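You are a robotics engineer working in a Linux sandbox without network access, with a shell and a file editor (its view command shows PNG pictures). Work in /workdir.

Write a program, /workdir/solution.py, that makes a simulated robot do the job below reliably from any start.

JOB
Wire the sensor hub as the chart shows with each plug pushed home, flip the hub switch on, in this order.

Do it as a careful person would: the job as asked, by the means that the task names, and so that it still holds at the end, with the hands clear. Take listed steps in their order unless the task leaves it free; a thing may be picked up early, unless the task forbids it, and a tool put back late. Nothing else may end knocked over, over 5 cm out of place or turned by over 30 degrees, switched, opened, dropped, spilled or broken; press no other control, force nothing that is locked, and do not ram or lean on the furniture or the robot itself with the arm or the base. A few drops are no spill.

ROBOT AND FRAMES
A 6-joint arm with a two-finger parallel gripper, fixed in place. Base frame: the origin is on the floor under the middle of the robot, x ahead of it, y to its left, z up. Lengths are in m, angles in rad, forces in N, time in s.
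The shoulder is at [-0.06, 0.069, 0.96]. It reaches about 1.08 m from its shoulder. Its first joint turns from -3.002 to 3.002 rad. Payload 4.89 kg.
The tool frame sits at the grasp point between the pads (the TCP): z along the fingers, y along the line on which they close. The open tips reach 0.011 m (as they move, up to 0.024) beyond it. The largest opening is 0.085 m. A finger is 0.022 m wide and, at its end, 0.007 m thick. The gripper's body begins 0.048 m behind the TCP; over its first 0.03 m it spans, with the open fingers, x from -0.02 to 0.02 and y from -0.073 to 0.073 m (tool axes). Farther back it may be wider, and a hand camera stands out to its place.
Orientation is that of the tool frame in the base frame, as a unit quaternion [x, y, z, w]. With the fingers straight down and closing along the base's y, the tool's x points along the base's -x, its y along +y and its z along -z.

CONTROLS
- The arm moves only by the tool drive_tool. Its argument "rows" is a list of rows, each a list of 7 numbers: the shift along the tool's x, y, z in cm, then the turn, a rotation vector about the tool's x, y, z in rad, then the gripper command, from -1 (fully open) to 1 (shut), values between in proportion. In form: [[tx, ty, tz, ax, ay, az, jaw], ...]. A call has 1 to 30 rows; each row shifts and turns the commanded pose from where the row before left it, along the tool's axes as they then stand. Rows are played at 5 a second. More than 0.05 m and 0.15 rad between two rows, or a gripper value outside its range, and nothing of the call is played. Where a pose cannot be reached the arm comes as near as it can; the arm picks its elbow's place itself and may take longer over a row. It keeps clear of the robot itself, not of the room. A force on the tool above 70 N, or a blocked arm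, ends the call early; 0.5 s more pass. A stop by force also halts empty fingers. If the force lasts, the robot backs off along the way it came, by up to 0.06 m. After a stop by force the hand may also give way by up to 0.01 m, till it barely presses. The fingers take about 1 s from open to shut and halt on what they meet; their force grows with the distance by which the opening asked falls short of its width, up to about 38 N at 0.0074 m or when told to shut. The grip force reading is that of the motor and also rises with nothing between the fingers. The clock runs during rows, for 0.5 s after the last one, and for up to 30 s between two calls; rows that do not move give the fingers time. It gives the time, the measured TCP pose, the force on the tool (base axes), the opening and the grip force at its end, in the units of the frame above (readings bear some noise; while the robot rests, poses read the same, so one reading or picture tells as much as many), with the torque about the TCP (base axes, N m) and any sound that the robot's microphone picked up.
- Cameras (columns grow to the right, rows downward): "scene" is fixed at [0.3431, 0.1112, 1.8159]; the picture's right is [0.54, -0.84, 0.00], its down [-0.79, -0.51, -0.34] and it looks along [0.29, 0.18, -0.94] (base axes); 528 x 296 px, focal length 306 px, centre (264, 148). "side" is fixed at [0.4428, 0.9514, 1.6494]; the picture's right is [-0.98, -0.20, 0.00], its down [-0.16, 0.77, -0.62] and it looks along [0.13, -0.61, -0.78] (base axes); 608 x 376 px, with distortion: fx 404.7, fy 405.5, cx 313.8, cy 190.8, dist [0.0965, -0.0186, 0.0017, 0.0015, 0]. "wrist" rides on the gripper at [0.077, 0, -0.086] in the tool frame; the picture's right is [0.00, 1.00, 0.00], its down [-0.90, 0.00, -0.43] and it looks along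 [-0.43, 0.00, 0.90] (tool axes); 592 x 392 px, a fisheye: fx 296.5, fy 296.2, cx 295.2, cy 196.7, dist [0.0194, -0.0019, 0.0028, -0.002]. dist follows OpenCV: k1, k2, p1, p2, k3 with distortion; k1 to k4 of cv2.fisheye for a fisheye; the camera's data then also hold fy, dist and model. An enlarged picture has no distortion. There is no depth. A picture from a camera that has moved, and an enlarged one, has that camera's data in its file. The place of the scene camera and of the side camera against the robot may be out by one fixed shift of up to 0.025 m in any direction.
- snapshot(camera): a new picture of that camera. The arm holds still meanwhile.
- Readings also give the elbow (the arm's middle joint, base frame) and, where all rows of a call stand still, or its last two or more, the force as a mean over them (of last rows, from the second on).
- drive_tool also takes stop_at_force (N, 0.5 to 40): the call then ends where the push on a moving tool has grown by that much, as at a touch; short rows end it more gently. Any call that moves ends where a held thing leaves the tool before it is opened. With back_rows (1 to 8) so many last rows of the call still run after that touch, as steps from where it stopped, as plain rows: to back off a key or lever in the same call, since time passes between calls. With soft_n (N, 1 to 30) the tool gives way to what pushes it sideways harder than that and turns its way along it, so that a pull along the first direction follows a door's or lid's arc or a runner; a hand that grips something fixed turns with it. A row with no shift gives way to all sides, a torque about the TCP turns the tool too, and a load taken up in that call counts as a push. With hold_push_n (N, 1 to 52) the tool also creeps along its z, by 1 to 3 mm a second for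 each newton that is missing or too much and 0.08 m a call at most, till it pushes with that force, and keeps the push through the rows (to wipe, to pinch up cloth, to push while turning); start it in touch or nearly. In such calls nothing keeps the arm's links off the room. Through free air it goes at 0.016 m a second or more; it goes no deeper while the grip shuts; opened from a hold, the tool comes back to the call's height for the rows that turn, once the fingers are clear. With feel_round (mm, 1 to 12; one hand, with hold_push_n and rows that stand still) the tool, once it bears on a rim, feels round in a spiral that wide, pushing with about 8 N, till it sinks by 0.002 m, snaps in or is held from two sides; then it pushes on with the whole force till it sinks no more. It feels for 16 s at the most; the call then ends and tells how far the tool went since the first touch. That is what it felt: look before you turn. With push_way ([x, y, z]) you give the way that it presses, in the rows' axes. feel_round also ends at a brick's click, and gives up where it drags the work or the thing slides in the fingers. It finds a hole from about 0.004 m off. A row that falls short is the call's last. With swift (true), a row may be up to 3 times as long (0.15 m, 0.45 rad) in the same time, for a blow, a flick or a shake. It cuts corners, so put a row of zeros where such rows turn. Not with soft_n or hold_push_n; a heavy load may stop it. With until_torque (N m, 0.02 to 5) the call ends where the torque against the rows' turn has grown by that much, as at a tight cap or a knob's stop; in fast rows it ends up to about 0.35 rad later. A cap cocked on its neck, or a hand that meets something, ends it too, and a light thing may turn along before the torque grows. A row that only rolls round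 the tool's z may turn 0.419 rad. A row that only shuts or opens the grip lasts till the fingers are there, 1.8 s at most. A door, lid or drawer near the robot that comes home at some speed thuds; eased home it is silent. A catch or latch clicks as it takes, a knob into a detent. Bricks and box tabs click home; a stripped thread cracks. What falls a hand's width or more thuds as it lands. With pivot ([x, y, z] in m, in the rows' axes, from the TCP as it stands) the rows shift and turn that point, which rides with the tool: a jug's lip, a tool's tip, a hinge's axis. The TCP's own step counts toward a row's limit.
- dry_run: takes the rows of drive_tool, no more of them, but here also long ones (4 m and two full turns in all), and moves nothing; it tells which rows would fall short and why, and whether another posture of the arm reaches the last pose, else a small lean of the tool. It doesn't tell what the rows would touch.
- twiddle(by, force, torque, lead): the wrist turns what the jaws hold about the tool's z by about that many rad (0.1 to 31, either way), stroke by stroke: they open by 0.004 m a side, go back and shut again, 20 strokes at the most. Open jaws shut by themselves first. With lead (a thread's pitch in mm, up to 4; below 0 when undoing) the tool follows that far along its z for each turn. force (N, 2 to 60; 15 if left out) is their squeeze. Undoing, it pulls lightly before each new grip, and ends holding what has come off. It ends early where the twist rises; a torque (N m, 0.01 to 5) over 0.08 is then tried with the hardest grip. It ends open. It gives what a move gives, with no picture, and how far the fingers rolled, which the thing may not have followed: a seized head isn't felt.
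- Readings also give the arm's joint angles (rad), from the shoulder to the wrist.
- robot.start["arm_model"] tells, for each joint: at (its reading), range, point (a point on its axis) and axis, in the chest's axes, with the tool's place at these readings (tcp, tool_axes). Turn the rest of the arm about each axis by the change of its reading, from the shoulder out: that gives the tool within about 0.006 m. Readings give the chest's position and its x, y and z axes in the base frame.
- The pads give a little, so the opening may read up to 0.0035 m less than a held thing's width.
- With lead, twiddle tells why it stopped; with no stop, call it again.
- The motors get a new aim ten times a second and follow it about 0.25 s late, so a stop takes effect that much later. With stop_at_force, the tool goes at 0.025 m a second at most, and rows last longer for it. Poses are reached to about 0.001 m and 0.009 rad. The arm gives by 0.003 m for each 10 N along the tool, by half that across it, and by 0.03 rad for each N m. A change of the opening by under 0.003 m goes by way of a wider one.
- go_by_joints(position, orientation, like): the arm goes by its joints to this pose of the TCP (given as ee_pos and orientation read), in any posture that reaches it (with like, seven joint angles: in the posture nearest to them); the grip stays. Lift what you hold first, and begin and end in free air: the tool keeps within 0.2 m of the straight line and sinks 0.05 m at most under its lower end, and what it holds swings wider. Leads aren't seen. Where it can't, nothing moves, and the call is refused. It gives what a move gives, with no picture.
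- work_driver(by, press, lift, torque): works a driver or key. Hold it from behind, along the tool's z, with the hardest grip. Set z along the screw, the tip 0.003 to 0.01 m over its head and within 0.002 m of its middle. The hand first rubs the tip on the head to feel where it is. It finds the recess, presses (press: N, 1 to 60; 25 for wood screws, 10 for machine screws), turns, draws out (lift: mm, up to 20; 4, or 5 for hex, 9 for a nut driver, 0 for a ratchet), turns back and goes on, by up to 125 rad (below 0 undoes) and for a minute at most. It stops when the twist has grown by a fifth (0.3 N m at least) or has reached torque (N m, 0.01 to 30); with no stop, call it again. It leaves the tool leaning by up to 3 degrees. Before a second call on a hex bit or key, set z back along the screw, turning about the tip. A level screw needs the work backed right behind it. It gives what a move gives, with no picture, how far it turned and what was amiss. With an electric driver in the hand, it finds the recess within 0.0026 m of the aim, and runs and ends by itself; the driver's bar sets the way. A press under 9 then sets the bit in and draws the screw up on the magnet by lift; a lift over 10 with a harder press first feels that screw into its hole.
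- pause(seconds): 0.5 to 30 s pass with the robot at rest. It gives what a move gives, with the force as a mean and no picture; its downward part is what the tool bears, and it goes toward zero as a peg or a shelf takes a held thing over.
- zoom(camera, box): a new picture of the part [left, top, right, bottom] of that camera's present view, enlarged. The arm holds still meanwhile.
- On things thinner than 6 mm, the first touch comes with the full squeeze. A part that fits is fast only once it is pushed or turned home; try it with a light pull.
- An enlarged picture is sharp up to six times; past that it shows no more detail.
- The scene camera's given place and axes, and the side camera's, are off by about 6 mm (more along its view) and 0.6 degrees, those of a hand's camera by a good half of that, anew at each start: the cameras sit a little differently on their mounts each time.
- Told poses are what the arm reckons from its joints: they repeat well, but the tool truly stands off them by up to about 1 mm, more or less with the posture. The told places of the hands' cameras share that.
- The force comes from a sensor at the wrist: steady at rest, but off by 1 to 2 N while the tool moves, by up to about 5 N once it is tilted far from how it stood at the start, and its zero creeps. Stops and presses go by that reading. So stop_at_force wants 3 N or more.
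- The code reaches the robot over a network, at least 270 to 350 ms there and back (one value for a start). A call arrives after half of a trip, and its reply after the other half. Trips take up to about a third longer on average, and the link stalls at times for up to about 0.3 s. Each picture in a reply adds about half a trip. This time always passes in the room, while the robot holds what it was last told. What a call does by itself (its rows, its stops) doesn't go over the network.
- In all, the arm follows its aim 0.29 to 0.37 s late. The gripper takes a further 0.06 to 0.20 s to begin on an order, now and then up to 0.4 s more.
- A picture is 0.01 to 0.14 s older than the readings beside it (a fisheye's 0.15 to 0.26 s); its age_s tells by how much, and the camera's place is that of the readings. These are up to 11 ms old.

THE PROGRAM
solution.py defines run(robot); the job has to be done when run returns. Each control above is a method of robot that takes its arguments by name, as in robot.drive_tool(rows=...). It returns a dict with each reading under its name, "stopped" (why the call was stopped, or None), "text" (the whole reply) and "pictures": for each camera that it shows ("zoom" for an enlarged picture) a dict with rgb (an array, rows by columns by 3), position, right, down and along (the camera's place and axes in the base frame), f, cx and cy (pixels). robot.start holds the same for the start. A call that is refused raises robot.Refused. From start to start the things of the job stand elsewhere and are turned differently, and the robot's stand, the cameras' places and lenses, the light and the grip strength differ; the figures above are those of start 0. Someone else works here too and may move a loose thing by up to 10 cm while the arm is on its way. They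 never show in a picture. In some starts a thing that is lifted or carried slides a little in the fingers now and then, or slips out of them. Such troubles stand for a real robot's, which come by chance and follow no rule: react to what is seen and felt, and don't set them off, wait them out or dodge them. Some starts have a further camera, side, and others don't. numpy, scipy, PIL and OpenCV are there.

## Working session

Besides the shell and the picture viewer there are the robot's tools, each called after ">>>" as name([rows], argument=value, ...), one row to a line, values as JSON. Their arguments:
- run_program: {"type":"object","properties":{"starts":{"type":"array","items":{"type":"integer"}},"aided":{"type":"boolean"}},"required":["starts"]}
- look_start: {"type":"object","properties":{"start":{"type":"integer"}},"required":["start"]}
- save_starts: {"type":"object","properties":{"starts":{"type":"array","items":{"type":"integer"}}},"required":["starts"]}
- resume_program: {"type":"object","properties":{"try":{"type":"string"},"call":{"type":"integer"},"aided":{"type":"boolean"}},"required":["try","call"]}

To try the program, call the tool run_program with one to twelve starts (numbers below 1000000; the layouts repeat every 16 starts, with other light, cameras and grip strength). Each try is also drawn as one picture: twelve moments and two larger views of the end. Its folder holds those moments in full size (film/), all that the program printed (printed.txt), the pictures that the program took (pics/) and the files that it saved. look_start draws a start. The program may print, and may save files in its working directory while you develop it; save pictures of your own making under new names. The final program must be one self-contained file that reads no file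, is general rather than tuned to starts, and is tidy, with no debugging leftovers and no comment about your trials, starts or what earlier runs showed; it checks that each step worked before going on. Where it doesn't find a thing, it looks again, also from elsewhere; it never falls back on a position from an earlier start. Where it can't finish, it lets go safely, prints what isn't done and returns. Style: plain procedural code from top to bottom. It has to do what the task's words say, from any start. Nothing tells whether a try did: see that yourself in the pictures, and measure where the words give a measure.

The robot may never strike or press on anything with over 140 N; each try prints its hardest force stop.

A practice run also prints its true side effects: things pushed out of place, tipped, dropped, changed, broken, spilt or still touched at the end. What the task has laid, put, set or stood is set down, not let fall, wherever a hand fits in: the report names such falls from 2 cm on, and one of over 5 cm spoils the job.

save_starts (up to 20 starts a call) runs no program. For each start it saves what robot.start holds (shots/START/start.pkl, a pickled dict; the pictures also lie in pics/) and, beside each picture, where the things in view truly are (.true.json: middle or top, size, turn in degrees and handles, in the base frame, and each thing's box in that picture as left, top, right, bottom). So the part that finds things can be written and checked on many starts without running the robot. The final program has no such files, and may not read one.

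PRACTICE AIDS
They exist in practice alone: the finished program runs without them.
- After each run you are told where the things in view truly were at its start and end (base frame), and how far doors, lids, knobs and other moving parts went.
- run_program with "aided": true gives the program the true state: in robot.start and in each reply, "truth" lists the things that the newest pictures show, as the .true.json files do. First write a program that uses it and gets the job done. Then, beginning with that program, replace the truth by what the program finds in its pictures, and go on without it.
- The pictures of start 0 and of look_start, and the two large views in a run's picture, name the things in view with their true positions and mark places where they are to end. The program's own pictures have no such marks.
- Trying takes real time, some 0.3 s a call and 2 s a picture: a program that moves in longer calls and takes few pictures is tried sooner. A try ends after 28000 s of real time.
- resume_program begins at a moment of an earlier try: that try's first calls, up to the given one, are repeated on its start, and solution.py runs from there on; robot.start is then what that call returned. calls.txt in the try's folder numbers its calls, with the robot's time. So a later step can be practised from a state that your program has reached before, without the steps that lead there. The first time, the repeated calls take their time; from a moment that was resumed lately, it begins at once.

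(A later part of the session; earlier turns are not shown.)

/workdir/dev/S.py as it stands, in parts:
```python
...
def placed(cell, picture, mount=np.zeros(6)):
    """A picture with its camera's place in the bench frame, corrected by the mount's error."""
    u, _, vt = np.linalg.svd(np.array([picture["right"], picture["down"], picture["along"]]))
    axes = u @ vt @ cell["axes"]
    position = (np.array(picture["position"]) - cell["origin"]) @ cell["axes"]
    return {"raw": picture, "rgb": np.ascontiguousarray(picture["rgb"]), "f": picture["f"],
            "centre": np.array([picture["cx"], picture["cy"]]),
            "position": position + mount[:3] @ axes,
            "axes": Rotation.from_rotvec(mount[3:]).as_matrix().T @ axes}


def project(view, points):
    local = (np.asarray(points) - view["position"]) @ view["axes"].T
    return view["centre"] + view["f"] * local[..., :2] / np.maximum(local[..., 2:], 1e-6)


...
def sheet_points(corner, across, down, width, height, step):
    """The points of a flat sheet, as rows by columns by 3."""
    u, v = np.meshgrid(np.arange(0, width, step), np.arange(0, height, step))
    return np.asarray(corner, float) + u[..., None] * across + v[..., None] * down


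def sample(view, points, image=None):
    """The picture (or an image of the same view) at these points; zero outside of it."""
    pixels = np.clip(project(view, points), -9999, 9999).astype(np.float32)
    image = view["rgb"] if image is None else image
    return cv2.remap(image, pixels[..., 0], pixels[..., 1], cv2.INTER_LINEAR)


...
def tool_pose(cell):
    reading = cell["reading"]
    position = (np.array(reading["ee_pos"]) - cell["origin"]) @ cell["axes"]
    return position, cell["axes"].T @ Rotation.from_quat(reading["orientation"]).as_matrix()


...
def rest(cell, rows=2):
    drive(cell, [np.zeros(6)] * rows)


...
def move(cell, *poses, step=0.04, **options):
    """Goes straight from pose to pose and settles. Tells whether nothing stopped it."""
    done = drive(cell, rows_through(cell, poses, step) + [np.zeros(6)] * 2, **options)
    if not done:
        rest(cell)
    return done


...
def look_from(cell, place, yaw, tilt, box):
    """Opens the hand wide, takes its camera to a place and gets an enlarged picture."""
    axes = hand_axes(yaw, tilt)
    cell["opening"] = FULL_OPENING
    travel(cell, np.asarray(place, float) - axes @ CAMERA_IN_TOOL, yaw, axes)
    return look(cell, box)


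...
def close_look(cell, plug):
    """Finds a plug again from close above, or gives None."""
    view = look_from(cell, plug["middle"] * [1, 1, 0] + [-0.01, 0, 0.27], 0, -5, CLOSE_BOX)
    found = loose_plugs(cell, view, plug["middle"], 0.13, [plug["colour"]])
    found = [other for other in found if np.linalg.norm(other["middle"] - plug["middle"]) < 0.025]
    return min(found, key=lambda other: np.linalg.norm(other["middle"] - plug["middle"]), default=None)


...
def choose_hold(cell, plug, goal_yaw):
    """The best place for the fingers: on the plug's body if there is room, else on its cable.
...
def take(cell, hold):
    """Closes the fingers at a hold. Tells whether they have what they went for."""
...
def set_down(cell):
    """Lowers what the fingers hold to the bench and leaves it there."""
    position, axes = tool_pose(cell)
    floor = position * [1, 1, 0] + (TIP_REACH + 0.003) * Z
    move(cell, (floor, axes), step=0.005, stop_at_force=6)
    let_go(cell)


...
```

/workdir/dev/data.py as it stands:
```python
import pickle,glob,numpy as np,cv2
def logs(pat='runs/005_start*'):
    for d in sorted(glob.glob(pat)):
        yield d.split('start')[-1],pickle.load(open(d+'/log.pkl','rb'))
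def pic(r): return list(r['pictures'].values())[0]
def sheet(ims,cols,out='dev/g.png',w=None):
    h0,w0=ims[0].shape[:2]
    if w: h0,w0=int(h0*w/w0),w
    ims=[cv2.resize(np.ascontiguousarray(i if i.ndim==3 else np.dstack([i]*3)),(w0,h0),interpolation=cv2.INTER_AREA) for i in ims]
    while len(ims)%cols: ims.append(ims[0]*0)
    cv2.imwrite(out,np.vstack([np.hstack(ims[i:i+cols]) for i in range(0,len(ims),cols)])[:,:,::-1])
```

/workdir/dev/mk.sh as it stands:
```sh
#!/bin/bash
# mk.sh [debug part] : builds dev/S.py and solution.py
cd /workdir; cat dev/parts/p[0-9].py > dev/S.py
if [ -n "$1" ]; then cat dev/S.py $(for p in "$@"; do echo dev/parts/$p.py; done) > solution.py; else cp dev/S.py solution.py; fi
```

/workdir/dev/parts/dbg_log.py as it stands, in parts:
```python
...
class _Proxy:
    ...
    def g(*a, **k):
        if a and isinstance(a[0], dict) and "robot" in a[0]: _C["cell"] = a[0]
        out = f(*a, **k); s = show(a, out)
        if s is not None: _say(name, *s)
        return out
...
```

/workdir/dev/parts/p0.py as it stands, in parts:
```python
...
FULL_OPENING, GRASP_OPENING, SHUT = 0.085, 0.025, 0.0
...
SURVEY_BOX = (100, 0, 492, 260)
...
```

```bash
cd /workdir; head -c 15000 runs/007_start48/log.txt | cut -c1-230
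```

```text
   3.7 c2   find_row
  23.7 c14  measure_sockets [-270.9 -190.6 -110.5 -20.5 19.5 59.5 99.5 139.6 229.6 309.7]
  27.9 c16  read_chart
  45.8 c22  survey b(-176,288,-114;0.90) b(-139,272,-111;0.88) g(-43,-130,66;0.77) g(-79,-116,63;0.74) r(-83,184,-93;0.86) r(-43,182,-93;0.86) w(-202,161,99;0.82) w(-162,166,99;0.82) y(-170,-132,75;0.82) y(-209,-122,75;0.82)
  45.8 c22  next_step (green [-42.9 -130.1] 0.019 0)
  49.9 c24  close_look {colour=green middle=[-41.9 -132.1 7.5] yaw=66.000 score=0.813} err [-0.8 -0.8 -0.3]
  57.6 c26        stop_at_force | None [-46.8 -132.1 28.7] F -1 0 -1 w 24.8
  60.7 c28  take True {yaw=66.000 point=[-42.7 -133.9 7.5] ready=True on_body=True plug_yaw=66.000 cost=1.000} roll 12 w 15.100
  67.2 c31  fit_plug ([-49.6 19.9 35.3 2.3] 0.487) rel [0.8 0.8 -4.5 2.2] err [-0.7 -1.9 0.9]
  73.1 c33        stop_at_force | None heard: snap [-16.7 18.9 60.9] F -14 0 2 w 15.1
  78.1 c36  plug_in green True
  90.3 c42  survey b(-176,288,-114;0.85) b(-140,272,-114;0.85) g(-58,-48,39;0.73) r(-43,181,-93;0.84) r(-83,184,-93;0.84) w(-162,167,99;0.78) w(-202,162,99;0.74) y(-193,-115,78;0.55) y(-210,-121,78;0.52)
  90.3 c42  next_step (green [-58.0 -47.5] 0.310 110)
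  95.0 c44  close_look {colour=green middle=[-58.0 -47.5 7.5] yaw=39.000 score=0.811} err [-0.5 -1.4 0.7]
 102.0 c46        stop_at_force | None [-59.6 -48.8 25.1] F 0 1 0 w 24.8
 105.1 c48  take True {yaw=39.000 point=[-59.6 -48.8 7.5] ready=True on_body=True plug_yaw=39.000 cost=0.000} roll 0 w 14.700
 113.5 c51  fit_plug ([-49.1 310.0 37.8 569.8] 0.543) rel [1.2 0.6 -1.6 800.0] err [-1.3 -1.9 1.4]
 118.5 c53        stop_at_force | None [-28.3 307.7 59.4] F -0 0 0 w 14.7
 131.6 c54        hold_push_n,feel_round,push_way | None [-27.0 308.2 58.2] F -2 5 -2 w 15.1
 136.4 c58  fit_plug ([-49.0 310.2 37.4 916.0] 0.540) rel [1.4 0.6 -2.7 800.0] err [-1.4 -2.1 1.8]
 141.5 c60        stop_at_force | None [-26.2 308.6 58.3] F -3 2 -2 w 14.7
 148.1 c61        hold_push_n,feel_round,push_way | stopped in row 5: it sank and bears again, or is held from two sides; the commanded pose i [-19.6 308.1 58.0] F -1 1 1 w 14.7
 152.7 c65  fit_plug ([-49.4 311.0 38.3 914.6] 0.541) rel [1.6 1.0 -2.5 800.0] err [-1.0 -1.9 2.0]
 157.5 c67        stop_at_force | None [-27.5 307.8 58.9] F -1 2 -0 w 14.7
 170.5 c68        hold_push_n,feel_round,push_way | None [-25.9 308.5 58.2] F -1 4 -2 w 14.7
 178.9 c72        stop_at_force | stopped in row 11: the force on the tool changed by as much as was asked; the commanded po [-109.4 310.2 29.7] F 0 0 2 w 14.7
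 184.6 c76  plug_in green False
 196.4 c82  survey b(-140,274,-114;0.77) b(-176,287,-111;0.76) g(-86,302,69;0.69) r(-43,183,-93;0.86) r(-82,185,-93;0.84) w(-202,162,99;0.78) w(-146,175,90;0.75) y(-208,-120,72;0.58) y(-193,-117,81;0.35)
 196.4 c82  next_step (green [-86.3 301.9] 0.310 110)
 201.0 c84  close_look {colour=green middle=[-85.9 303.8 7.5] yaw=69.000 score=0.886} err [0.5 -2.6 3.7]
 208.3 c86        stop_at_force | stopped in row 9: the force on the tool changed by as much as was asked; the commanded pos [-99.6 269.2 28.0] F -1 0 3 w 24.4
 213.8 c90  take False {yaw=65.000 point=[-99.8 269.6 2.0] ready=False on_body=False plug_yaw=69.000 cost=4.751} roll 0 w 30.400
 226.5 c96  survey b(-176,288,-114;0.89) b(-140,273,-114;0.89) g(-87,304,69;0.73) g(-182,133,-33;0.44) r(-43,185,-93;0.75) r(-83,186,-96;0.74) w(-202,163,96;0.79) w(-146,177,90;0.76) y(-194,-114,84;0.69) y(-209,-119,72;0.53)
 226.5 c96  next_step (green [-86.6 303.8] 0.310 110)
 231.5 c98  close_look {colour=green middle=[-85.6 303.8 7.5] yaw=69.000 score=0.858} err [0.2 -2.6 3.7]
 238.8 c100       stop_at_force | None [-104.2 260.4 25.3] F -0 0 4 w 24.8
 242.0 c102 take True {yaw=61.000 point=[-104.3 260.8 2.0] ready=False on_body=False plug_yaw=69.000 cost=4.933} roll 0 w 2.700
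 247.8 c104       stop_at_force | None [-172.9 203.0 27.1] F -0 -1 2 w 2.7
 252.2 c107 lay_out [-173.1 203.1 66.5]
 265.2 c113 survey b(-140,272,-111;0.87) b(-176,287,-111;0.86) g(-174,253,69;0.79) r(-43,183,-93;0.83) r(-83,186,-96;0.81) w(-144,175,90;0.79) w(-206,162,93;0.77) y(-194,-115,84;0.66) y(-208,-121,72;0.54)
 265.2 c113 next_step (green [-174.0 253.5] 0.310 110)
 270.4 c115 close_look {colour=green middle=[-173.9 254.8 7.5] yaw=69.000 score=0.813} err [0.4 -2.4 -0.3]
 278.1 c117       stop_at_force | None [-176.9 248.0 27.7] F 0 0 0 w 25.2
 281.1 c119 take True {yaw=69.000 point=[-176.8 247.4 7.5] ready=True on_body=True plug_yaw=69.000 cost=0.484} roll 0 w 15.100
 287.9 c122 fit_plug ([-41.6 311.0 34.5 2.3] 0.546) rel [7.5 1.3 -5.9 2.0] err [-2.8 -1.9 3.7]
 293.3 c124       stop_at_force | stopped in row 7: the force on the tool changed by as much as was asked; the commanded pos [-33.2 309.5 63.2] F -2 -0 -0 w 14.7
 304.1 c125       hold_push_n,feel_round,push_way | None [-31.1 308.8 60.6] F -2 1 0 w 14.7
 308.7 c129 fit_plug ([-43.0 310.2 33.8 2.2] 0.548) rel [7.5 1.0 -6.5 2.0] err [-2.4 -2.1 3.4]
 314.2 c131       stop_at_force | stopped in row 7: the force on the tool changed by as much as was asked; the commanded pos [-33.3 309.0 63.3] F -2 0 -0 w 14.7
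 324.9 c132       hold_push_n,feel_round,push_way | None [-29.6 308.4 60.8] F -4 2 -1 w 14.7
 329.6 c136 fit_plug ([-42.4 310.2 33.3 2.1] 0.552) rel [7.7 1.2 -6.5 2.0] err [-3.0 -2.1 3.9]
 334.9 c138       stop_at_force | None [-33.3 309.8 64.2] F -14 -0 2 w 14.7
 346.3 c139       hold_push_n,feel_round,push_way | None heard: snap [-22.5 308.6 60.2] F -9 1 -0 w 14.7
 351.8 c142 plug_in green True
 362.3 c148 survey b(-140,272,-114;0.76) b(-176,288,-111;0.64) r(-82,181,-93;0.72) r(-43,180,-90;0.70) y(-208,-120,72;0.58)
 362.3 c148 next_step (red [-82.0 181.5] -0.191 0)
 366.8 c150 close_look {colour=red middle=[-81.9 184.5 7.5] yaw=-96.000 score=0.849} err [-0.9 -2.3 -0.3]
 375.1 c152       stop_at_force | None [-81.8 187.1 25.3] F 0 1 1 w 24.8
 378.1 c154 take True {yaw=-96.000 point=[-81.7 186.5 7.5] ready=True on_body=True plug_yaw=-96.000 cost=0.000} roll 0 w 14.700
 386.8 c157 fit_plug ([-45.9 -189.3 37.2 800.0] 0.515) rel [3.9 1.0 -2.8 800.0] err [-2.0 -1.6 3.0]
 392.6 c159       stop_at_force | None heard: snap [-19.3 -191.4 58.4] F -13 1 -0 w 15.1
 397.9 c162 plug_in red True
 408.9 c168 survey b(-194,265,-111;0.87) b(-122,206,-105;0.80) r(-28,76,30;0.68) w(-206,160,93;0.81) w(-135,168,81;0.55) y(-211,-122,78;0.74) y(-192,-114,81;0.61)
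 408.9 c168 next_step (red [-28.3 76.5] -0.021 110)
 412.9 c170 close_look {colour=red middle=[-32.3 73.5 7.5] yaw=30.000 score=0.898} err [-0.9 -2.4 6.7]
 419.6 c172       stop_at_force | None [-39.8 76.4 29.3] F 0 0 1 w 25.2
 422.6 c174 take True {yaw=30.000 point=[-36.6 71.0 7.5] ready=True on_body=True plug_yaw=30.000 cost=1.453} roll 16 w 14.700
 428.6 c177 fit_plug ([-48.5 -19.6 41.3 -22.9] 0.485) rel [2.4 0.8 1.5 -23.0] err [-0.9 -1.3 -0.1]
 435.1 c179       stop_at_force | stopped in row 8: the force on the tool changed by as much as was asked; the commanded pos heard: snap [-24.4 -21.4 53.8] F -3 1 2 w 14.7
 440.2 c182 plug_in red True
 451.3 c188 survey b(-194,266,-111;0.83) b(-122,207,-102;0.82) w(-206,161,96;0.76) w(-136,168,84;0.61) y(-211,-123,78;0.69) y(-192,-115,81;0.58)
 451.3 c188 next_step (white [-205.9 161.5] 0.059 0)
 455.1 c190 close_look {colour=white middle=[-204.9 161.5 7.5] yaw=93.000 score=0.868} err [0.0 -1.9 -0.3]
 463.4 c192       stop_at_force | None [-204.7 159.3 25.0] F -0 1 1 w 25.2
 466.5 c194 take True {yaw=93.000 point=[-204.8 159.5 7.5] ready=True on_body=True plug_yaw=93.000 cost=0.000} roll 0 w 14.700
 473.7 c197 fit_plug ([-49.6 60.0 39.0 115.3] 0.414) rel [0.2 1.0 -1.5 0.0] err [-0.6 -1.9 1.2]
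 479.4 c199       stop_at_force | None heard: snap [-16.5 58.7 58.2] F -14 0 1 w 15.1
 484.2 c202 plug_in white True
 495.4 c208 survey b(-122,208,-102;0.82) b(-194,265,-111;0.81) w(-136,167,84;0.59) y(-211,-120,78;0.68)
 495.4 c208 next_step (white [-135.7 166.7] -0.271 -110)
 498.8 c210 close_look {colour=white middle=[-135.3 165.9 7.5] yaw=84.000 score=0.679} err [-0.5 -0.5 -0.3]
 506.8 c212       stop_at_force | None [-140.5 99.7 28.2] F -1 -1 7 w 25.2
 512.0 c215 take False {yaw=-96.000 point=[-141.0 99.1 2.0] ready=False on_body=False plug_yaw=-276.000 cost=6.146} roll 0 w 31.300
 524.0 c221 survey b(-194,265,-111;0.84) b(-122,209,-102;0.73) w(-135,169,81;0.54) y(-211,-122,78;0.73)
 524.0 c221 next_step (white [-134.6 168.8] -0.271 -110)
 528.9 c223 close_look {colour=white middle=[-135.4 166.0 7.5] yaw=84.000 score=0.640} err [-0.5 -0.7 -0.3]
 536.9 c225       stop_at_force | None [-140.4 89.2 25.1] F 0 1 1 w 25.2
 540.3 c227 take True {yaw=-92.000 point=[-140.6 89.2 2.0] ready=False on_body=False plug_yaw=-276.000 cost=6.389} roll 0 w 3.600
 545.6 c229       stop_at_force | None [-166.5 46.6 26.2] F -0 1 1 w 3.6
 550.3 c232 lay_out [-166.3 46.6 65.8]
 562.5 c238 survey b(-194,265,-111;0.85) b(-120,207,-99;0.83) w(-173,129,114;0.74) y(-211,-123,78;0.70) y(-192,-116,81;0.58)
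 562.5 c238 next_step (white [-173.0 129.5] -0.271 -110)
 566.1 c240 close_look {colour=white middle=[-172.2 128.7 7.5] yaw=114.000 score=0.794} err [-0.8 -1.2 -0.3]
 573.4 c242       stop_at_force | None [-170.5 127.4 25.2] F 1 1 0 w 25.2
 576.4 c244 take True {yaw=-66.000 point=[-171.4 126.8 7.5] ready=False on_body=True plug_yaw=-246.000 cost=3.250} roll 0 w 15.100
 585.6 c246       stop_at_force | None [-163.1 175.2 26.8] F 0 2 1 w 15.1
 590.5 c249 lay_out [-163.2 175.0 66.5]
 602.6 c255 survey b(-103,212,-93;0.83) b(-194,264,-111;0.81) w(-187,206,174;0.67) y(-211,-120,78;0.69)
 602.6 c255 next_step (white [-187.0 206.5] -0.271 -110)
 607.1 c257 close_look {colour=white middle=[-185.0 207.4 7.5] yaw=177.000 score=0.791} err [-0.7 -1.9 3.7]
 613.1 c259       stop_at_force | None [-182.8 207.4 25.0] F 0 0 0 w 24.8
 616.1 c261 take True {yaw=-3.000 point=[-183.0 207.3 7.5] ready=False on_body=True plug_yaw=-183.000 cost=3.250} roll 0 w 14.700
 624.2 c263       stop_at_force | None [-148.5 267.7 26.7] F 0 0 1 w 15.1
 628.5 c266 lay_out [-148.7 267.7 66.3]
 640.6 c272 survey b(-194,264,-111;0.81) b(-103,212,-93;0.61) w(-150,264,177;0.69) y(-211,-123,78;0.73)
 640.6 c272 next_step (white [-150.0 264.4] -0.271 -110)
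 645.9 c274 close_look {colour=white middle=[-149.9 265.4 7.5] yaw=177.000 score=0.756} err [0.4 -2.0 5.7]
 652.1 c276       stop_at_force | None [-147.8 266.1 25.2] F 0 0 0 w 25.6
 655.2 c278 take True {yaw=-3.000 point=[-148.0 265.3 7.5] ready=False on_body=True plug_yaw=-183.000 cost=3.250} roll 0 w 14.700
 663.3 c280       stop_at_force | None [-139.8 314.7 26.2] F 0 1 -0 w 14.7
 667.9 c283 lay_out [-139.4 314.6 66.0]
 679.6 c289 survey b(-103,212,-93;0.80) b(-194,265,-111;0.78) w(-133,331,171;0.65) y(-211,-123,78;0.70) y(-192,-116,81;0.57)
 679.6 c289 next_step (blue [-103.0 212.5] 0.100 0)
 684.5 c291 close_look {colour=blue middle=[-102.0 211.5 7.5] yaw=-93.000 score=0.871} err [-0.7 -2.2 0.7]
 692.5 c293       stop_at_force | None [-101.8 213.2 25.3] F 0 -0 -0 w 24.4
 695.6 c295 take True {yaw=-93.000 point=[-101.9 213.5 7.5] ready=True on_body=True plug_yaw=-93.000 cost=0.000} roll 0 w 14.700
 703.1 c298 fit_plug ([-46.3 100.0 36.3 1.7] 0.499) rel [3.6 1.2 -3.2 2.0] err [-2.8 -1.9 3.0]
 708.2 c300       stop_at_force | stopped in row 7: the force on the tool changed by as much as was asked; the commanded pos [-29.3 98.9 60.9] F -2 -0 -0 w 15.1
 713.8 c301       hold_push_n,feel_round,push_way | stopped in row 5: it sank and bears again, or is held from two sides; the commanded pose i heard: snap [-17.4 99.0 58.6] F -2 1 0 w 14.7
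 718.4 c304 plug_in blue True
 729.6 c310 survey w(-149,265,-165;0.57) y(-211,-120,78;0.69)
 729.6 c310 next_step (white [-149.1 265.2] -0.271 -110)
 732.5 c312 close_look {colour=white middle=[-148.0 265.1 7.5] yaw=-168.000 score=0.664} err [-0.6 -1.7 0.7]
 738.5 c314       stop_at_force | None [-133.0 267.9 29.2] F -0 2 3 w 25.2
 741.6 c316 take True {yaw=12.000 point=[-133.3 268.2 7.5] ready=False on_body=True plug_yaw=-168.000 cost=4.002} roll 0 w 15.100
 748.8 c318       stop_at_force | stopped in row 7: the force on the tool changed by as much as was asked; the commanded pos [-142.1 318.2 29.5] F 0 0 1 w 15.1
 754.7 c322 lay_out [-142.3 318.2 68.9]
 766.2 c328 survey w(-157,315,-165;0.75) y(-211,-122,78;0.73)
 766.2 c328 next_step (white [-157.3 314.7] -0.271 -110)
 771.8 c330 close_look {colour=white middle=[-156.4 314.2 7.5] yaw=-165.000 score=0.811} err [-0.0 -1.8 0.7]
 777.9 c332       stop_at_force | None [-154.4 315.3 25.4] F -0 1 -0 w 25.6
 780.9 c334 take True {yaw=15.000 point=[-154.4 314.7 7.5] ready=False on_body=True plug_yaw=-165.000 cost=3.250} roll 0 w 15.100
 788.2 c336       stop_at_force | stopped in row 7: the force on the tool changed by as much as was asked; the commanded pos [-146.2 363.9 30.0] F -0 1 1 w 15.1
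 794.0 c340 lay_out [-146.2 363.6 69.2]
 805.3 c346 survey w(-174,332,-120;0.84) y(-211,-123,78;0.69) y(-192,-116,81;0.58)
 805.3 c346 next_step (white [-174.0 332.5] -0.271 -110)
 810.7 c348 close_look {colour=white middle=[-173.0 333.5 7.5] yaw=-120.000 score=0.928} err [-0.3 -2.0 0.7]
 817.9 c350       stop_at_force | None [-172.5 335.1 25.2] F -0 1 1 w 24.8
 821.0 c352 take True {yaw=60.000 point=[-172.0 335.2 7.5] ready=False on_body=True plug_yaw=-120.000 cost=3.250} roll 0 w 14.700
 827.2 c354       stop_at_force | None [-163.0 286.5 25.9] F -0 1 -0 w 15.1
 831.6 c357 lay_out [-163.0 286.3 66.0]
 843.2 c363 survey w(-171,296,-111;0.84) w(-151,335,51;0.35) y(-211,-120,78;0.67)
 843.2 c363 next_step (white [-171.0 296.5] -0.271 -110)
 848.3 c365 close_look {colour=white middle=[-170.6 297.4 7.5] yaw=-111.000 score=0.892} err [0.2 -2.0 0.7]
 856.8 c367       stop_at_force | None [-169.4 299.3 25.2] F -1 1 2 w 24.8
 859.9 c369 take True {yaw=-111.000 point=[-169.9 299.3 7.5] ready=True on_body=True plug_yaw=-111.000 cost=0.000} roll 0 w 14.700
 871.4 c373 fit_plug ([-48.5 -269.8 37.8 -798.6] 0.491) rel [1.8 0.8 -1.8 -800.0] err [-1.7 -1.2 2.4]
 877.2 c375       stop_at_force | None heard: snap [-17.9 -271.5 58.5] F -16 1 1 w 15.1
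 881.9 c378 plug_in white True
 892.1 c384 survey y(-211,-123,78;0.72)
 892.1 c384 next_step (yellow [-211.1 -122.7] 0.230 0)
 896.4 c386 close_look {colour=yellow middle=[-209.5 -120.3 7.5] yaw=75.000 score=0.764} err [-0.2 -1.1 -0.3]
 903.8 c388       stop_at_force | stopped in row 8: the force on the tool changed by as much as was asked; the commanded pos [-217.9 -156.1 28.9] F -1 0 3 w 24.8
 909.7 c392 take False {yaw=75.000 point=[-219.0 -156.0 2.0] ready=False on_body=False plug_yaw=75.000 cost=5.096} roll 0 w 30.900
 921.2 c398 survey y(-211,-122,78;0.66) y(-185,-115,75;0.64)
 921.2 c398 next_step (yellow [-185.0 -114.8] 0.140 0)
 925.6 c400 close_look {colour=yellow middle=[-184.8 -114.8 7.5] yaw=75.000 score=0.752} err [-0.9 -1.7 -0.3]
 933.3 c402       stop_at_force | None [-196.7 -160.0 24.8] F 0 0 4 w 25.6
 936.8 c404 take True {yaw=75.000 point=[-196.9 -160.2 2.0] ready=False on_body=False plug_yaw=75.000 cost=5.210} roll 0 w 3.200
 942.4 c406   
```

```bash
cd /workdir; cat > dev/lg.sh <<'E'
#!/bin/bash
# lg.sh dir from to : brief log
awk -v a=${2:-0} -v b=${3:-99999} '$1>=a && $1<=b' $1/log.txt | grep -v 'stop_at_force | None \[' | sed -e 's/the force on the tool changed by.*commanded pos[a-z ]*/touch /' -e 's/stopped in row/row/' -e 's/colour=//; s/middle=//; s/\.000//g' -e 's/hold_push_n,feel_round,push_way/feel/' | cut -c1-${4:-200}
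E
chmod +x dev/lg.sh; dev/lg.sh runs/007_start48 940 2000 | grep -v -e survey -e next_step -e close_look | awk 'NR>8' | head -42; echo; dev/lg.sh runs/007_start49 0 800 | grep -v -e next_step -e close_look -e '  feel' -e 'stop_at_f' | head -70
```

```text
1033.5 c448 plug_in yellow False
1037.6 c450 fit_plug ([-15.8 -268.4 40.0 0.0] 0.390) rel [4.2 2.6 0.0 0.0] err [-0.4 -2.7 0.2]
1040.4 c452 fit_plug ([-17.0 -188.9 40.0 0.0] 0.135) rel [3.0 1.7 0.0 0.0] err [0.8 -82.1 0.2]
1043.8 c454 fit_plug ([-16.0 -18.6 40.0 0.0] 0.492) rel [4.0 1.9 0.0 0.0] err [-0.4 -2.4 0.2]
1046.6 c456 fit_plug ([-15.2 20.9 40.0 0.0] 0.487) rel [4.8 1.4 0.0 0.0] err [-0.0 -1.9 0.2]
1049.4 c458 fit_plug ([-14.8 59.9 40.0 0.0] 0.465) rel [5.2 0.4 0.0 0.0] err [-0.3 -1.9 0.2]
1052.1 c460 fit_plug ([-15.2 99.5 40.0 0.0] 0.489) rel [4.8 0.0 0.0 0.0] err [0.1 -1.5 0.2]
1054.8 c462 fit_plug ([-14.4 139.7 40.0 0.0] 0.556) rel [5.6 0.2 0.0 0.0] err [-0.5 -1.7 0.2]
1058.3 c464 fit_plug ([-15.0 308.7 40.0 0.0] 0.474) rel [5.0 -1.0 0.0 0.0] err [-0.4 -1.7 0.2]
1085.7 c476 take True {yaw=81 point=[-147.6 95.6 7.5] ready=True on_body=True plug_yaw=81 cost=2.198} roll 0 w 15.100
1092.6 c479 fit_plug ([-41.8 230.2 40.5 6.2] 0.588) rel [8.1 0.8 0.5 6.2] err [-0.9 -2.2 0.7]
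1098.1 c481       stop_at_force | None heard: snap [-22.4 228.7 57.9] F -14 -1 -0 w 14.7
1103.1 c484 plug_in yellow True
1128.7 c496 take True {yaw=-111 point=[-127.0 162.9 7.5] ready=True on_body=True plug_yaw=-111 cost=0.849} roll 0 w 14.700
1136.7 c499 fit_plug ([-44.3 -189.9 51.9 5.3] 0.448) rel [5.6 0.8 12.1 5.2] err [0.4 -2.1 -8.7]
1136.7 c499 aim False
1147.5 c504 plug_in red False
1171.4 c516 take True {yaw=-36 point=[-177.2 113.9 7.5] ready=False on_body=True plug_yaw=-216 cost=3.250} roll 0 w 15.100
1184.9 c521 lay_out [-138.2 145.7 66.7]
1211.2 c533 take True {yaw=-3 point=[-84.2 148.8 7.5] ready=False on_body=True plug_yaw=-183 cost=6.108} roll 0 w 14.700
1219.3 c535       stop_at_force | row 7: touch [-149.9 123.6 27.3] F 1 0 0 w 15.1
1225.7 c539 lay_out [-150.0 124.2 66.9]
1254.2 c551 take True {yaw=-123 point=[-156.4 111.3 7.5] ready=True on_body=True plug_yaw=-123 cost=0} roll 0 w 15.100
1262.0 c554 fit_plug ([-46.6 -109.4 37.2 1.8] 0.505) rel [3.7 1.0 -2.3 2.0] err [-3.1 -1.5 3.0]
1267.0 c556       stop_at_force | row 6: touch [-30.8 -111.8 59.8] F -1 1 -2 w 15.1
1274.1 c557       feel | row 5: it sank and bears again, or is held from two sides; the commanded pose i heard: snap [-18.5 -111.4 57.6] F -2 1 -0 w 14.7
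1278.3 c560 plug_in blue True
1303.0 c572 take True {yaw=-36 point=[-109.4 -143.7 7.5] ready=True on_body=True plug_yaw=-36 cost=0.017} roll 0 w 15.100
1308.4 c575 fit_plug ([-48.5 -189.6 38.5 115.0] 0.511) rel [2.1 0.8 -1.4 0.0] err [-1.4 -1.3 1.7]
1314.0 c577       stop_at_force | None heard: snap [-18.2 -191.5 58.2] F -15 2 1 w 14.7
1319.3 c580 plug_in red True
1343.3 c592 take True {yaw=-6 point=[-32.8 -267.2 7.5] ready=False on_body=True plug_yaw=-6 cost=3.596} roll 0 w 15.500
1346.5 c593        | None heard: pop [-102.4 -267.2 48.1] F 0 2 0 w 7.1
1353.4 c597 lay_out [-102.4 -266.9 66.7]
1356.0 c599 fit_plug ([-15.2 -190.7 40.0 0.0] 0.521) rel [4.8 -0.2 0.0 0.0] err [-0.8 -1.3 0.2]
1359.1 c601 fit_plug ([-14.6 -110.5 40.0 0.0] 0.469) rel [5.4 0.0 0.0 0.0] err [-1.1 -1.5 0.2]
1362.1 c603 fit_plug ([-16.2 -19.3 40.0 0.0] 0.530) rel [3.8 1.2 0.0 0.0] err [-0.2 -1.7 0.2]
1365.1 c605 fit_plug ([-15.4 20.5 40.0 0.0] 0.492) rel [4.6 1.0 0.0 0.0] err [0.1 -1.5 0.2]
1367.7 c607 fit_plug ([-14.8 59.6 40.0 0.0] 0.457) rel [5.2 0.2 0.0 0.0] err [-0.3 -1.7 0.2]
1370.6 c609 fit_plug ([-15.6 99.1 40.0 0.0] 0.473) rel [4.4 -0.4 0.0 0.0] err [0.6 -1.1 0.2]
1373.4 c611 fit_plug ([-15.4 138.4 40.0 0.0] 0.511) rel [4.6 -1.2 0.0 0.0] err [-0.5 -1.4 0.2]
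1376.4 c613 fit_plug ([-14.6 229.4 40.0 0.0] 0.536) rel [5.4 -0.2 0.0 0.0] err [-0.0 -1.4 0.2]

   2.7 c2   find_row
  22.1 c14  measure_sockets [-262.9 -182.9 -102.8 -12.8 27.3 67.3 107.3 147.4 237.4 317.3]
  26.2 c16  read_chart
  44.3 c22  survey b(-174,305,-81;0.88) b(-214,298,-81;0.88) g(-89,-54,81;0.80) g(-51,-61,84;0.72) r(-94,157,-99;0.84) r(-54,149,-99;0.83) w(-179,217,126;0.64) w(-213,196,126;0.64) y(-141,-114,108;0.7
  60.3 c28  take True {yaw=84 point=[-50.1 -62.6 7.5] ready=True on_body=True plug_yaw=84 cost=0.667} roll 8 w 15.100
  67.4 c31  fit_plug ([-47.8 26.1 35.1 1.4] 0.479) rel [2.5 -0.4 -4.9 1.2] err [-2.0 0.4 3.8]
  83.6 c37  plug_in green True
  96.4 c43  survey b(-174,305,-81;0.87) b(-213,298,-81;0.85) g(-84,-20,39;0.57) g(-110,-49,-144;0.37) r(-54,151,-99;0.81) r(-94,159,-102;0.79) w(-213,196,126;0.67) w(-179,219,126;0.65) y(-189,-109,102
 111.6 c49  take True {yaw=54 point=[-93.9 -32.0 7.5] ready=False on_body=True plug_yaw=234 cost=3.913} roll 0 w 15.100
 118.3 c50         | None heard: pop [-160.5 -8.0 48.3] F 0 -1 -1 w 14.8
 125.2 c54  lay_out [-160.9 -7.8 65.4]
 130.2 c56  fit_plug ([-15.6 28.3 40.0 0.0] 0.092) rel [4.4 1.0 0.0 0.0] err [-53.2 -101.7 -29.1]
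 143.6 c62  survey b(-174,305,-81;0.82) b(-214,298,-81;0.82) g(-132,-53,-99;0.75) g(-66,-76,-33;0.60) r(-54,151,-99;0.86) r(-94,158,-102;0.85) w(-213,196,126;0.71) w(-179,219,126;0.69) y(-254,-84,120;
 159.6 c68  take True {yaw=-102 point=[-53.6 152.2 7.5] ready=True on_body=True plug_yaw=-102 cost=0.333} roll 4 w 14.800
 167.3 c71  fit_plug ([-49.6 -12.3 37.6 2.1] 0.514) rel [0.5 -0.4 -2.0 2.0] err [-1.3 0.8 2.3]
 181.7 c77  plug_in red True
 194.4 c83  survey b(-174,306,-81;0.88) b(-214,298,-81;0.86) g(-131,-51,-99;0.74) g(-67,-74,-42;0.69) r(-84,82,-33;0.47) r(-102,101,165;0.36) w(-212,195,123;0.46) w(-185,162,-48;0.42) y(-253,-86,120;0
 209.4 c89  take True {yaw=-39 point=[-70.2 -71.4 7.5] ready=True on_body=True plug_yaw=-39 cost=0} roll 0 w 15.100
 218.4 c92  fit_plug ([-50.6 317.3 42.4 -8.1] 0.477) rel [-0.8 -0.2 2.3 -8.0] err [-0.3 0.2 0.5]
 228.8 c97  plug_in green True
 241.0 c103 survey b(-174,304,-81;0.83) b(-213,297,-81;0.82) g(-134,65,-48;0.85) r(-82,80,-66;0.51) w(-212,195,123;0.49) w(-182,166,-30;0.42) y(-252,-86,120;0.59) y(-262,-54,150;0.54) y(-233,-121,-63;
 255.8 c109 take True {yaw=-48 point=[-135.3 66.7 7.5] ready=True on_body=True plug_yaw=-48 cost=0.019} roll 0 w 15.100
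 261.8 c112 fit_plug ([-47.1 26.8 43.5 11.2] 0.504) rel [2.7 -0.2 4.1 11.2] err [-1.7 0.7 3.4]
 261.8 c112 aim False
 273.9 c118 plug_in green False
 285.9 c124 survey b(-174,306,-81;0.83) b(-214,298,-81;0.82) g(-112,19,-51;0.83) r(-80,79,162;0.53) w(-198,199,123;0.50) y(-254,-85,120;0.61) y(-232,-122,-63;0.53) y(-262,-52,138;0.49)
 300.0 c130 take True {yaw=-48 point=[-113.0 23.5 7.5] ready=True on_body=True plug_yaw=-48 cost=0.061} roll 0 w 15.100
 306.0 c133 fit_plug ([-47.2 26.4 39.9 12.1] 0.521) rel [3.1 -0.4 0.1 12.0] err [-2.7 0.1 4.0]
 306.0 c133 aim False
 317.8 c139 plug_in green False
 330.8 c145 survey b(-174,305,-81;0.88) b(-214,297,-81;0.87) g(-115,23,-48;0.84) r(-75,71,-33;0.48) w(-210,193,120;0.60) w(-178,162,-33;0.40) y(-253,-86,120;0.63) y(-262,-53,147;0.56) y(-233,-121,-63;
 344.7 c151 take True {yaw=-48 point=[-118.3 27.0 7.5] ready=True on_body=True plug_yaw=-48 cost=0.164} roll 0 w 15.100
 350.7 c154 fit_plug ([-44.0 27.1 44.0 15.0] 0.530) rel [6.0 -0.2 3.5 15.0] err [-1.8 0.4 3.0]
 350.7 c154 aim False
 362.8 c160 plug_in green False
 375.2 c166 survey b(-174,306,-81;0.85) b(-214,298,-81;0.85) g(-104,34,-42;0.78) r(-67,65,-45;0.60) w(-208,191,120;0.46) w(-176,165,-63;0.45) w(-199,200,120;0.44) y(-254,-84,120;0.60) y(-262,-54,150;0
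 389.5 c172 take True {yaw=-81 point=[-174.3 307.1 7.5] ready=True on_body=True plug_yaw=-81 cost=0} roll 0 w 14.800
 396.1 c175 fit_plug ([-49.1 107.2 38.2 -113.9] 0.470) rel [0.9 0.0 -2.0 0.0] err [-1.7 0.3 2.7]
 406.6 c180 plug_in blue True
 419.1 c186 survey g(-101,34,-42;0.72) r(-68,66,-48;0.61) w(-198,202,120;0.60) y(-255,-84,120;0.62) y(-262,-52,138;0.50)
 432.8 c192 take True {yaw=-42 point=[-58.3 56.4 7.5] ready=False on_body=True plug_yaw=-42 cost=4.582} roll 0 w 15.100
 444.2 c198 lay_out [-126.4 -0.4 68.8]
 457.2 c204 survey g(-96,36,-15;0.75) r(-117,-12,42;0.82) w(-89,4,-6;0.46) w(-196,202,-69;0.45) w(-212,187,141;0.38) y(-253,-86,120;0.66) y(-262,-53,147;0.60) y(-233,-121,-63;0.46)
 471.2 c210 take True {yaw=42 point=[-131.0 -24.9 7.5] ready=False on_body=True plug_yaw=42 cost=4.295} roll 0 w 15.100
 482.4 c216 lay_out [-166.3 -85.1 68.9]
 493.8 c222 survey g(-96,33,-21;0.75) r(-131,-102,-27;0.77) w(-199,203,129;0.50) y(-254,-85,120;0.60) y(-262,-54,153;0.51) y(-233,-121,-63;0.50)
 508.1 c228 take True {yaw=-30 point=[-131.2 -99.9 7.5] ready=True on_body=True plug_yaw=-30 cost=0.353} roll 0 w 14.800
 513.5 c231 fit_plug ([-47.7 -183.6 38.4 114.8] 0.527) rel [2.5 -0.8 -2.0 0.0] err [-1.1 1.1 2.6]
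 523.9 c236 plug_in red True
 535.0 c242 survey g(-96,32,-21;0.75) w(-199,202,126;0.56) y(-255,-85,117;0.59) y(-263,-52,138;0.48)
 548.2 c248 take True {yaw=-21 point=[-94.3 31.8 7.5] ready=True on_body=True plug_yaw=-21 cost=0.645} roll 0 w 14.800
 553.0 c251 fit_plug ([-51.6 27.2 35.7 3.3] 0.487) rel [-1.6 -0.2 -3.9 3.2] err [-1.2 0.3 2.2]
 564.8 c256 plug_in green True
 576.9 c262 survey w(-197,201,126;0.48) w(-174,168,-63;0.39) w(-212,190,126;0.38) y(-262,-53,150;0.58) y(-256,-84,117;0.52) y(-234,-122,-60;0.38)
 596.3 c270 take False {yaw=141 point=[-261.4 -52.8 7.5] ready=True on_body=True plug_yaw=141 cost=2.738} roll 0 w 31.600
 610.7 c276 survey w(-198,203,123;0.54) w(-174,167,-60;0.47) y(-255,-84,117;0.61) y(-262,-54,150;0.53) y(-235,-122,-60;0.46)
 627.8 c282 take True {yaw=141 point=[-271.6 -44.3 7.5] ready=False on_body=True plug_yaw=141 cost=3.640} roll 0 w 15.100
 639.5 c286        | None heard: thud [-186.6 -13.3 66.6] F 0 -2 -1 w 24.9
 640.9 c287        | None heard: thud, thud, thud [-186.7 -13.3 66.6] F 0 -1 -1 w 24.9
 640.9 c287 lay_out [-186.7 -13.3 66.6]
 651.0 c293 survey w(-197,201,123;0.61)
 666.9 c299 take True {yaw=134 point=[-123.8 98.2 2.0] ready=False on_body=False plug_yaw=126 cost=8.398} roll 0 w 3.600
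 676.4 c304 lay_out [-86.2 65.7 66.7]
 689.4 c310 survey w(-179,166,-27;0.64) w(-212,192,123;0.60)
 710.8 c316 take True {yaw=123 point=[-218.0 202.5 7.5] ready=False on_body=True plug_yaw=123 cost=8.779} roll 0 w 16.500
 725.1 c322 lay_out [-172.2 219.7 81.2]
 735.8 c328 survey w(-186,219,27;0.60) w(-150,221,45;0.52) w(-184,188,-129;0.45)
 749.9 c334 take True {yaw=27 point=[-193.0 214.2 7.5] ready=True on_body=True plug_yaw=27 cost=0.655} roll 0 w 15.100
 755.9 c337 fit_plug ([-38.8 67.3 41.7 24.7] 0.420) rel [11.6 0.0 1.4 24.6] err [-4.0 0.3 -0.7]
 755.9 c337 aim False
```

View /workdir/runs/007_start49/film.png

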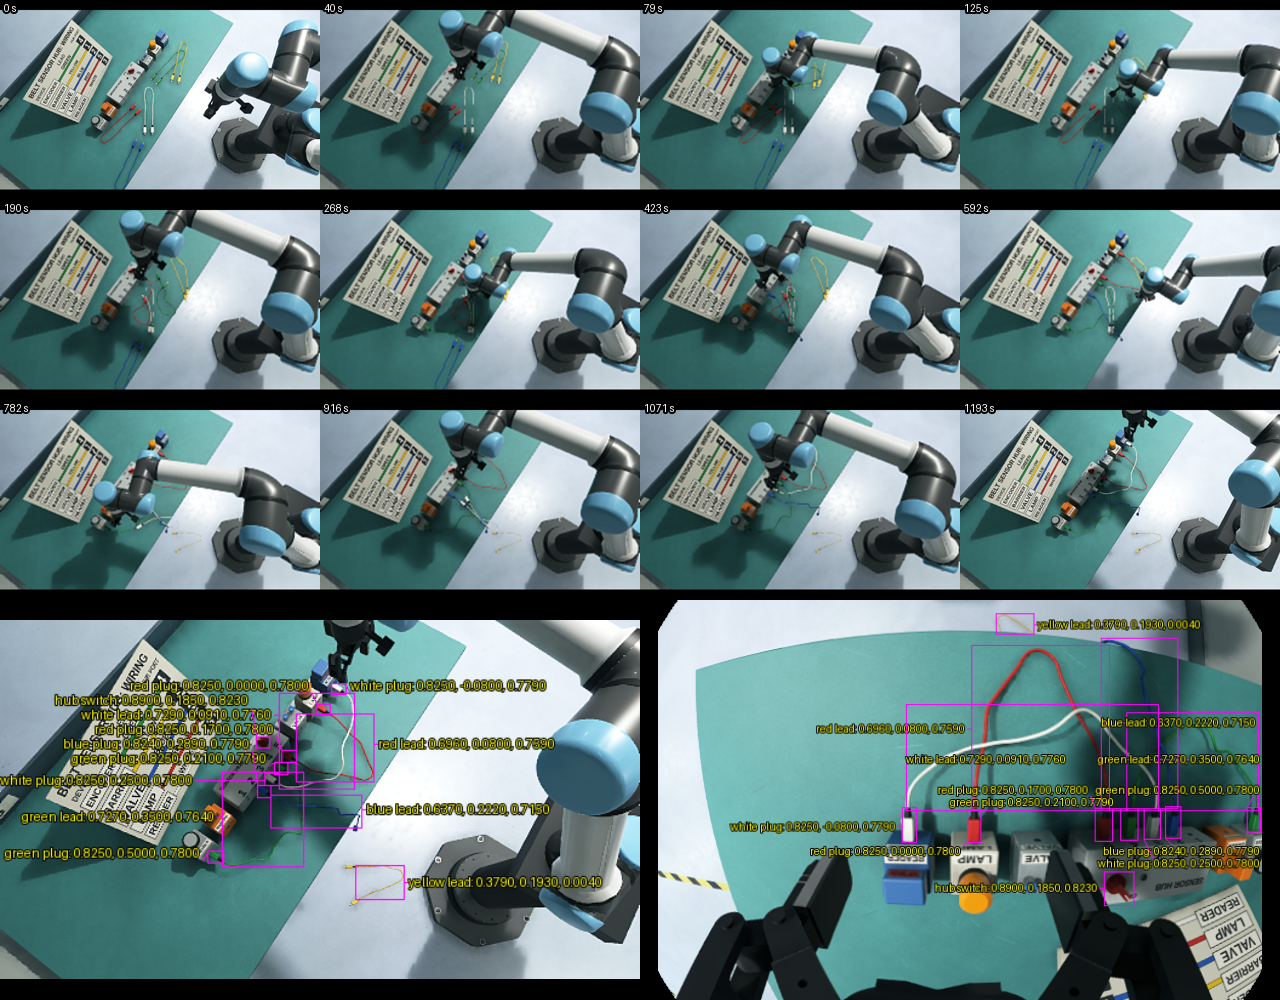

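```bash
cd /workdir; cat > dev/mos.py <<'E'
import sys; sys.path.insert(0,'dev')
from data import *
import S
def load(d): return pickle.load(open(d+'/log.pkl','rb'))
def view(e):
    p=dict(e['pic']); p['rgb']=cv2.imdecode(p['rgb'],1)[...,::-1]; return S.placed(e['cell'],p,e['cell']['mount'])
def mosaic(es,step=0.002):
    pts=S.sheet_points([0.03,0.56,0.0075],-S.Y,-S.X,1.0,0.38,step)
    out=np.zeros(pts.shape,np.uint8); best=np.full(pts.shape[:2],9.)
    for e in es:
        v=view(e); im=S.sample(v,pts,cv2.GaussianBlur(v['rgb'],(0,0),step/0.002*0.7))
        d=np.linalg.norm(pts[...,:2]-v['position'][:2],axis=-1)+9*(im.max(-1)==0)
        out[d<best]=im[d<best]; best=np.minimum(best,d)
    return out
def surveys(L):
    out=[];cur=[]
    for e in L+[None]:
        if e and e['box']==tuple(S.SURVEY_BOX) and 'wiring' in e['cell'] and len(cur)<3: cur.append(e)
        else:
            if cur: out.append(cur)
            cur=[e] if e and e['box']==tuple(S.SURVEY_BOX) and 'wiring' in e['cell'] else []
    return out
if __name__=='__main__':
    ims=[]
    for a in sys.argv[1:]:
        d,*r=a.split(':'); su=surveys(load('runs/'+d))
        if r: lo,hi=map(int,r); su=[s for s in su if lo<=s[-1]['n']<=hi]
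        for es in su:
            m=mosaic(es); cv2.putText(m,d[-3:]+' c%d'%es[-1]['n'],(3,183),0,0.5,(200,0,200),2); ims.append(m)
    sheet(ims,3)
E
python3 dev/mos.py 007_start49:0:190 007_start48:0:85 007_start48:140:210 007_start48:300:312
```

```text
(no output)
```

View /workdir/dev/g.png

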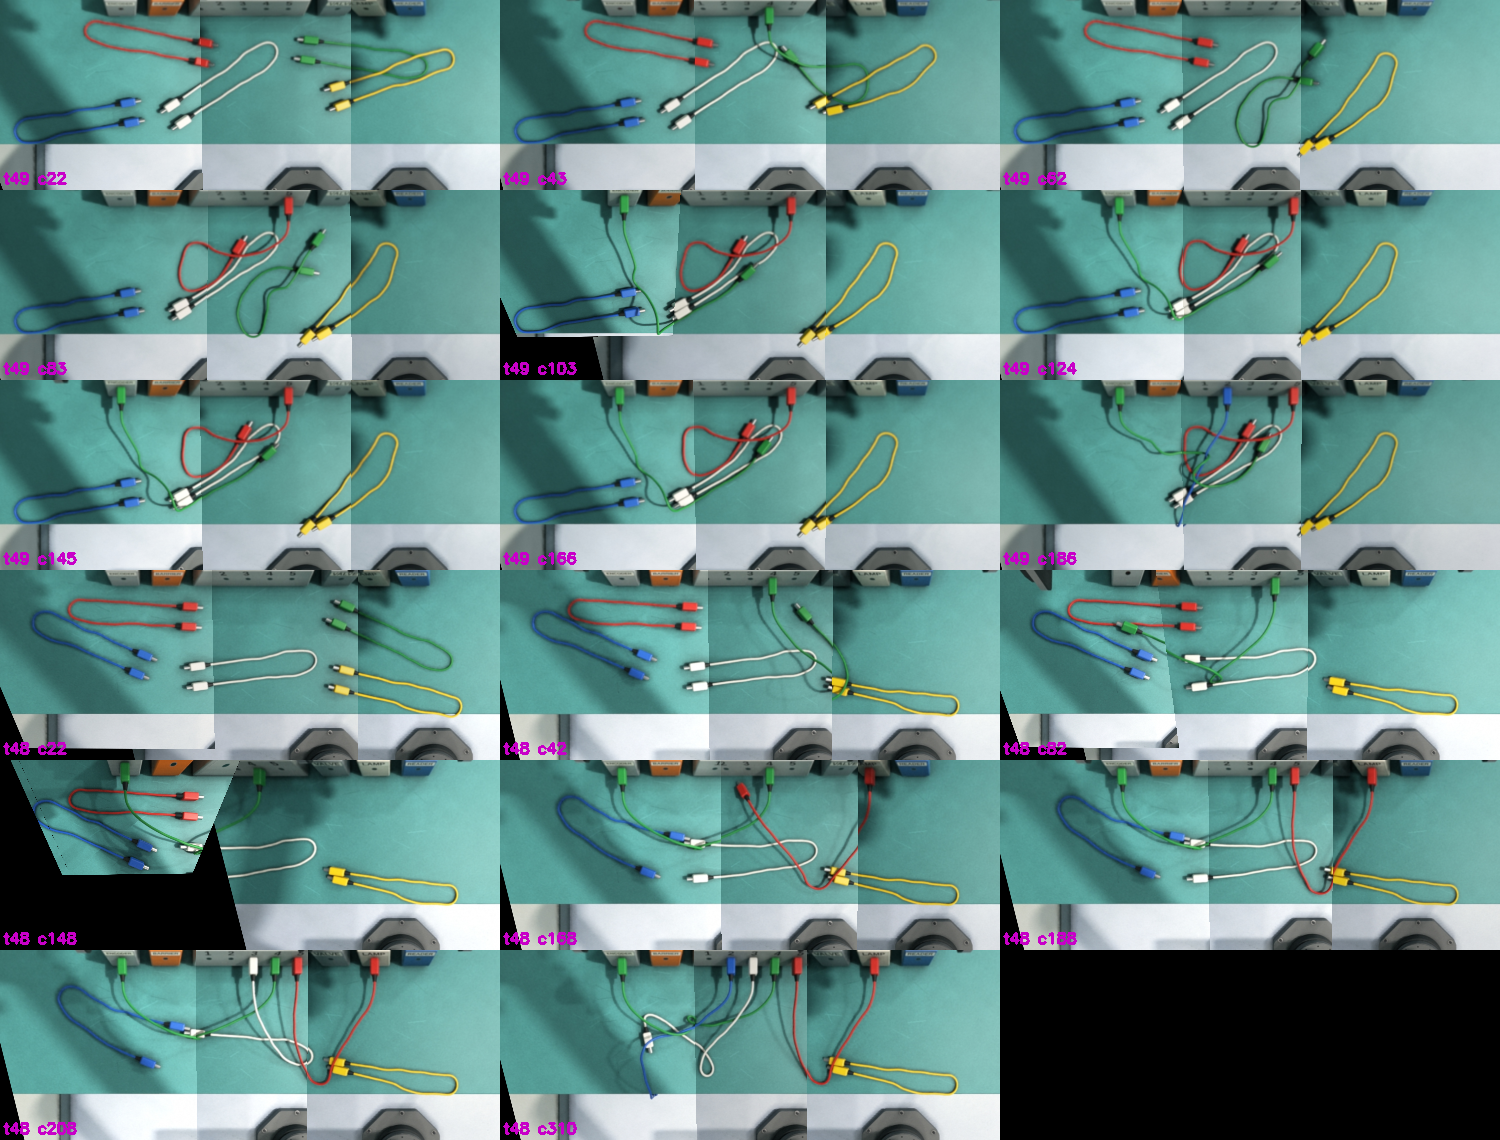

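```bash
cd /workdir
cat > dev/parts/dbg_exp1.py <<'E'


def run(robot):
    t = {x["name"]: x for x in robot.start["truth"]}
    sw = t["hub switch"]; c = sw.get("centre") or sw.get("top")
    cell = {"robot": robot, "reading": robot.start, "opening": FULL_OPENING, "heard": [], "mount": np.zeros(6),
            "origin": np.array([c[0] - .05, c[1], .74]), "axes": np.eye(3), "plugged": {}, "tried": [], "setbacks": [],
            "sockets": np.array([-.33, -.25, -.17, -.08, -.04, 0, .04, .08, .17, .25]) + .065}
    ps = [np.array(x["centre"]) - cell["origin"] for x in robot.start["truth"] if x["name"] == "yellow plug"]
    plug = close_look(cell, {"colour": "yellow", "middle": max(ps, key=lambda p: p[0])})
    hold = choose_hold(cell, plug, 0)
    print(take(cell, hold), hold["yaw"])
    p, axes = tool_pose(cell)
    def shot(tag):
        rest(cell, 6)
        v = placed(cell, robot.start["pictures"]["side"]); u = project(v, np.array([-.15, -.15, .2]))
        r = robot.zoom(camera="side", box=[int(u[0] - 110), int(max(u[1] - 110, 0)), int(u[0] + 110), int(max(u[1] - 110, 0) + 220)])
        tr = [(x["name"][7], np.round(np.array(x["centre"]) - cell["origin"], 3).tolist()) for x in r["truth"] if x["name"].startswith("yellow")]
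        print(tag, np.round(tool_pose(cell)[0], 3), tr, np.round(cell["reading"]["contact_force"], 2))
    for z in (.08, .14, .20, .28, .36, .46):
        move(cell, (np.array([p[0], p[1], z]), axes), step=.02); shot(z)
    move(cell, (np.array([-.13, -.35, .46]), axes), step=.02); shot("over")
    for y, z in ((-.33, .36), (-.25, .26), (-.12, .15), (.0, .06)):
        move(cell, (np.array([-.13, y, z]), axes), step=.015); shot("lay")
    set_down(cell)
    look_from(cell, [-.145, -.15, .42], 0, -10, SURVEY_BOX)
E
dev/mk.sh dbg_exp1
```

```text
(no output)
```

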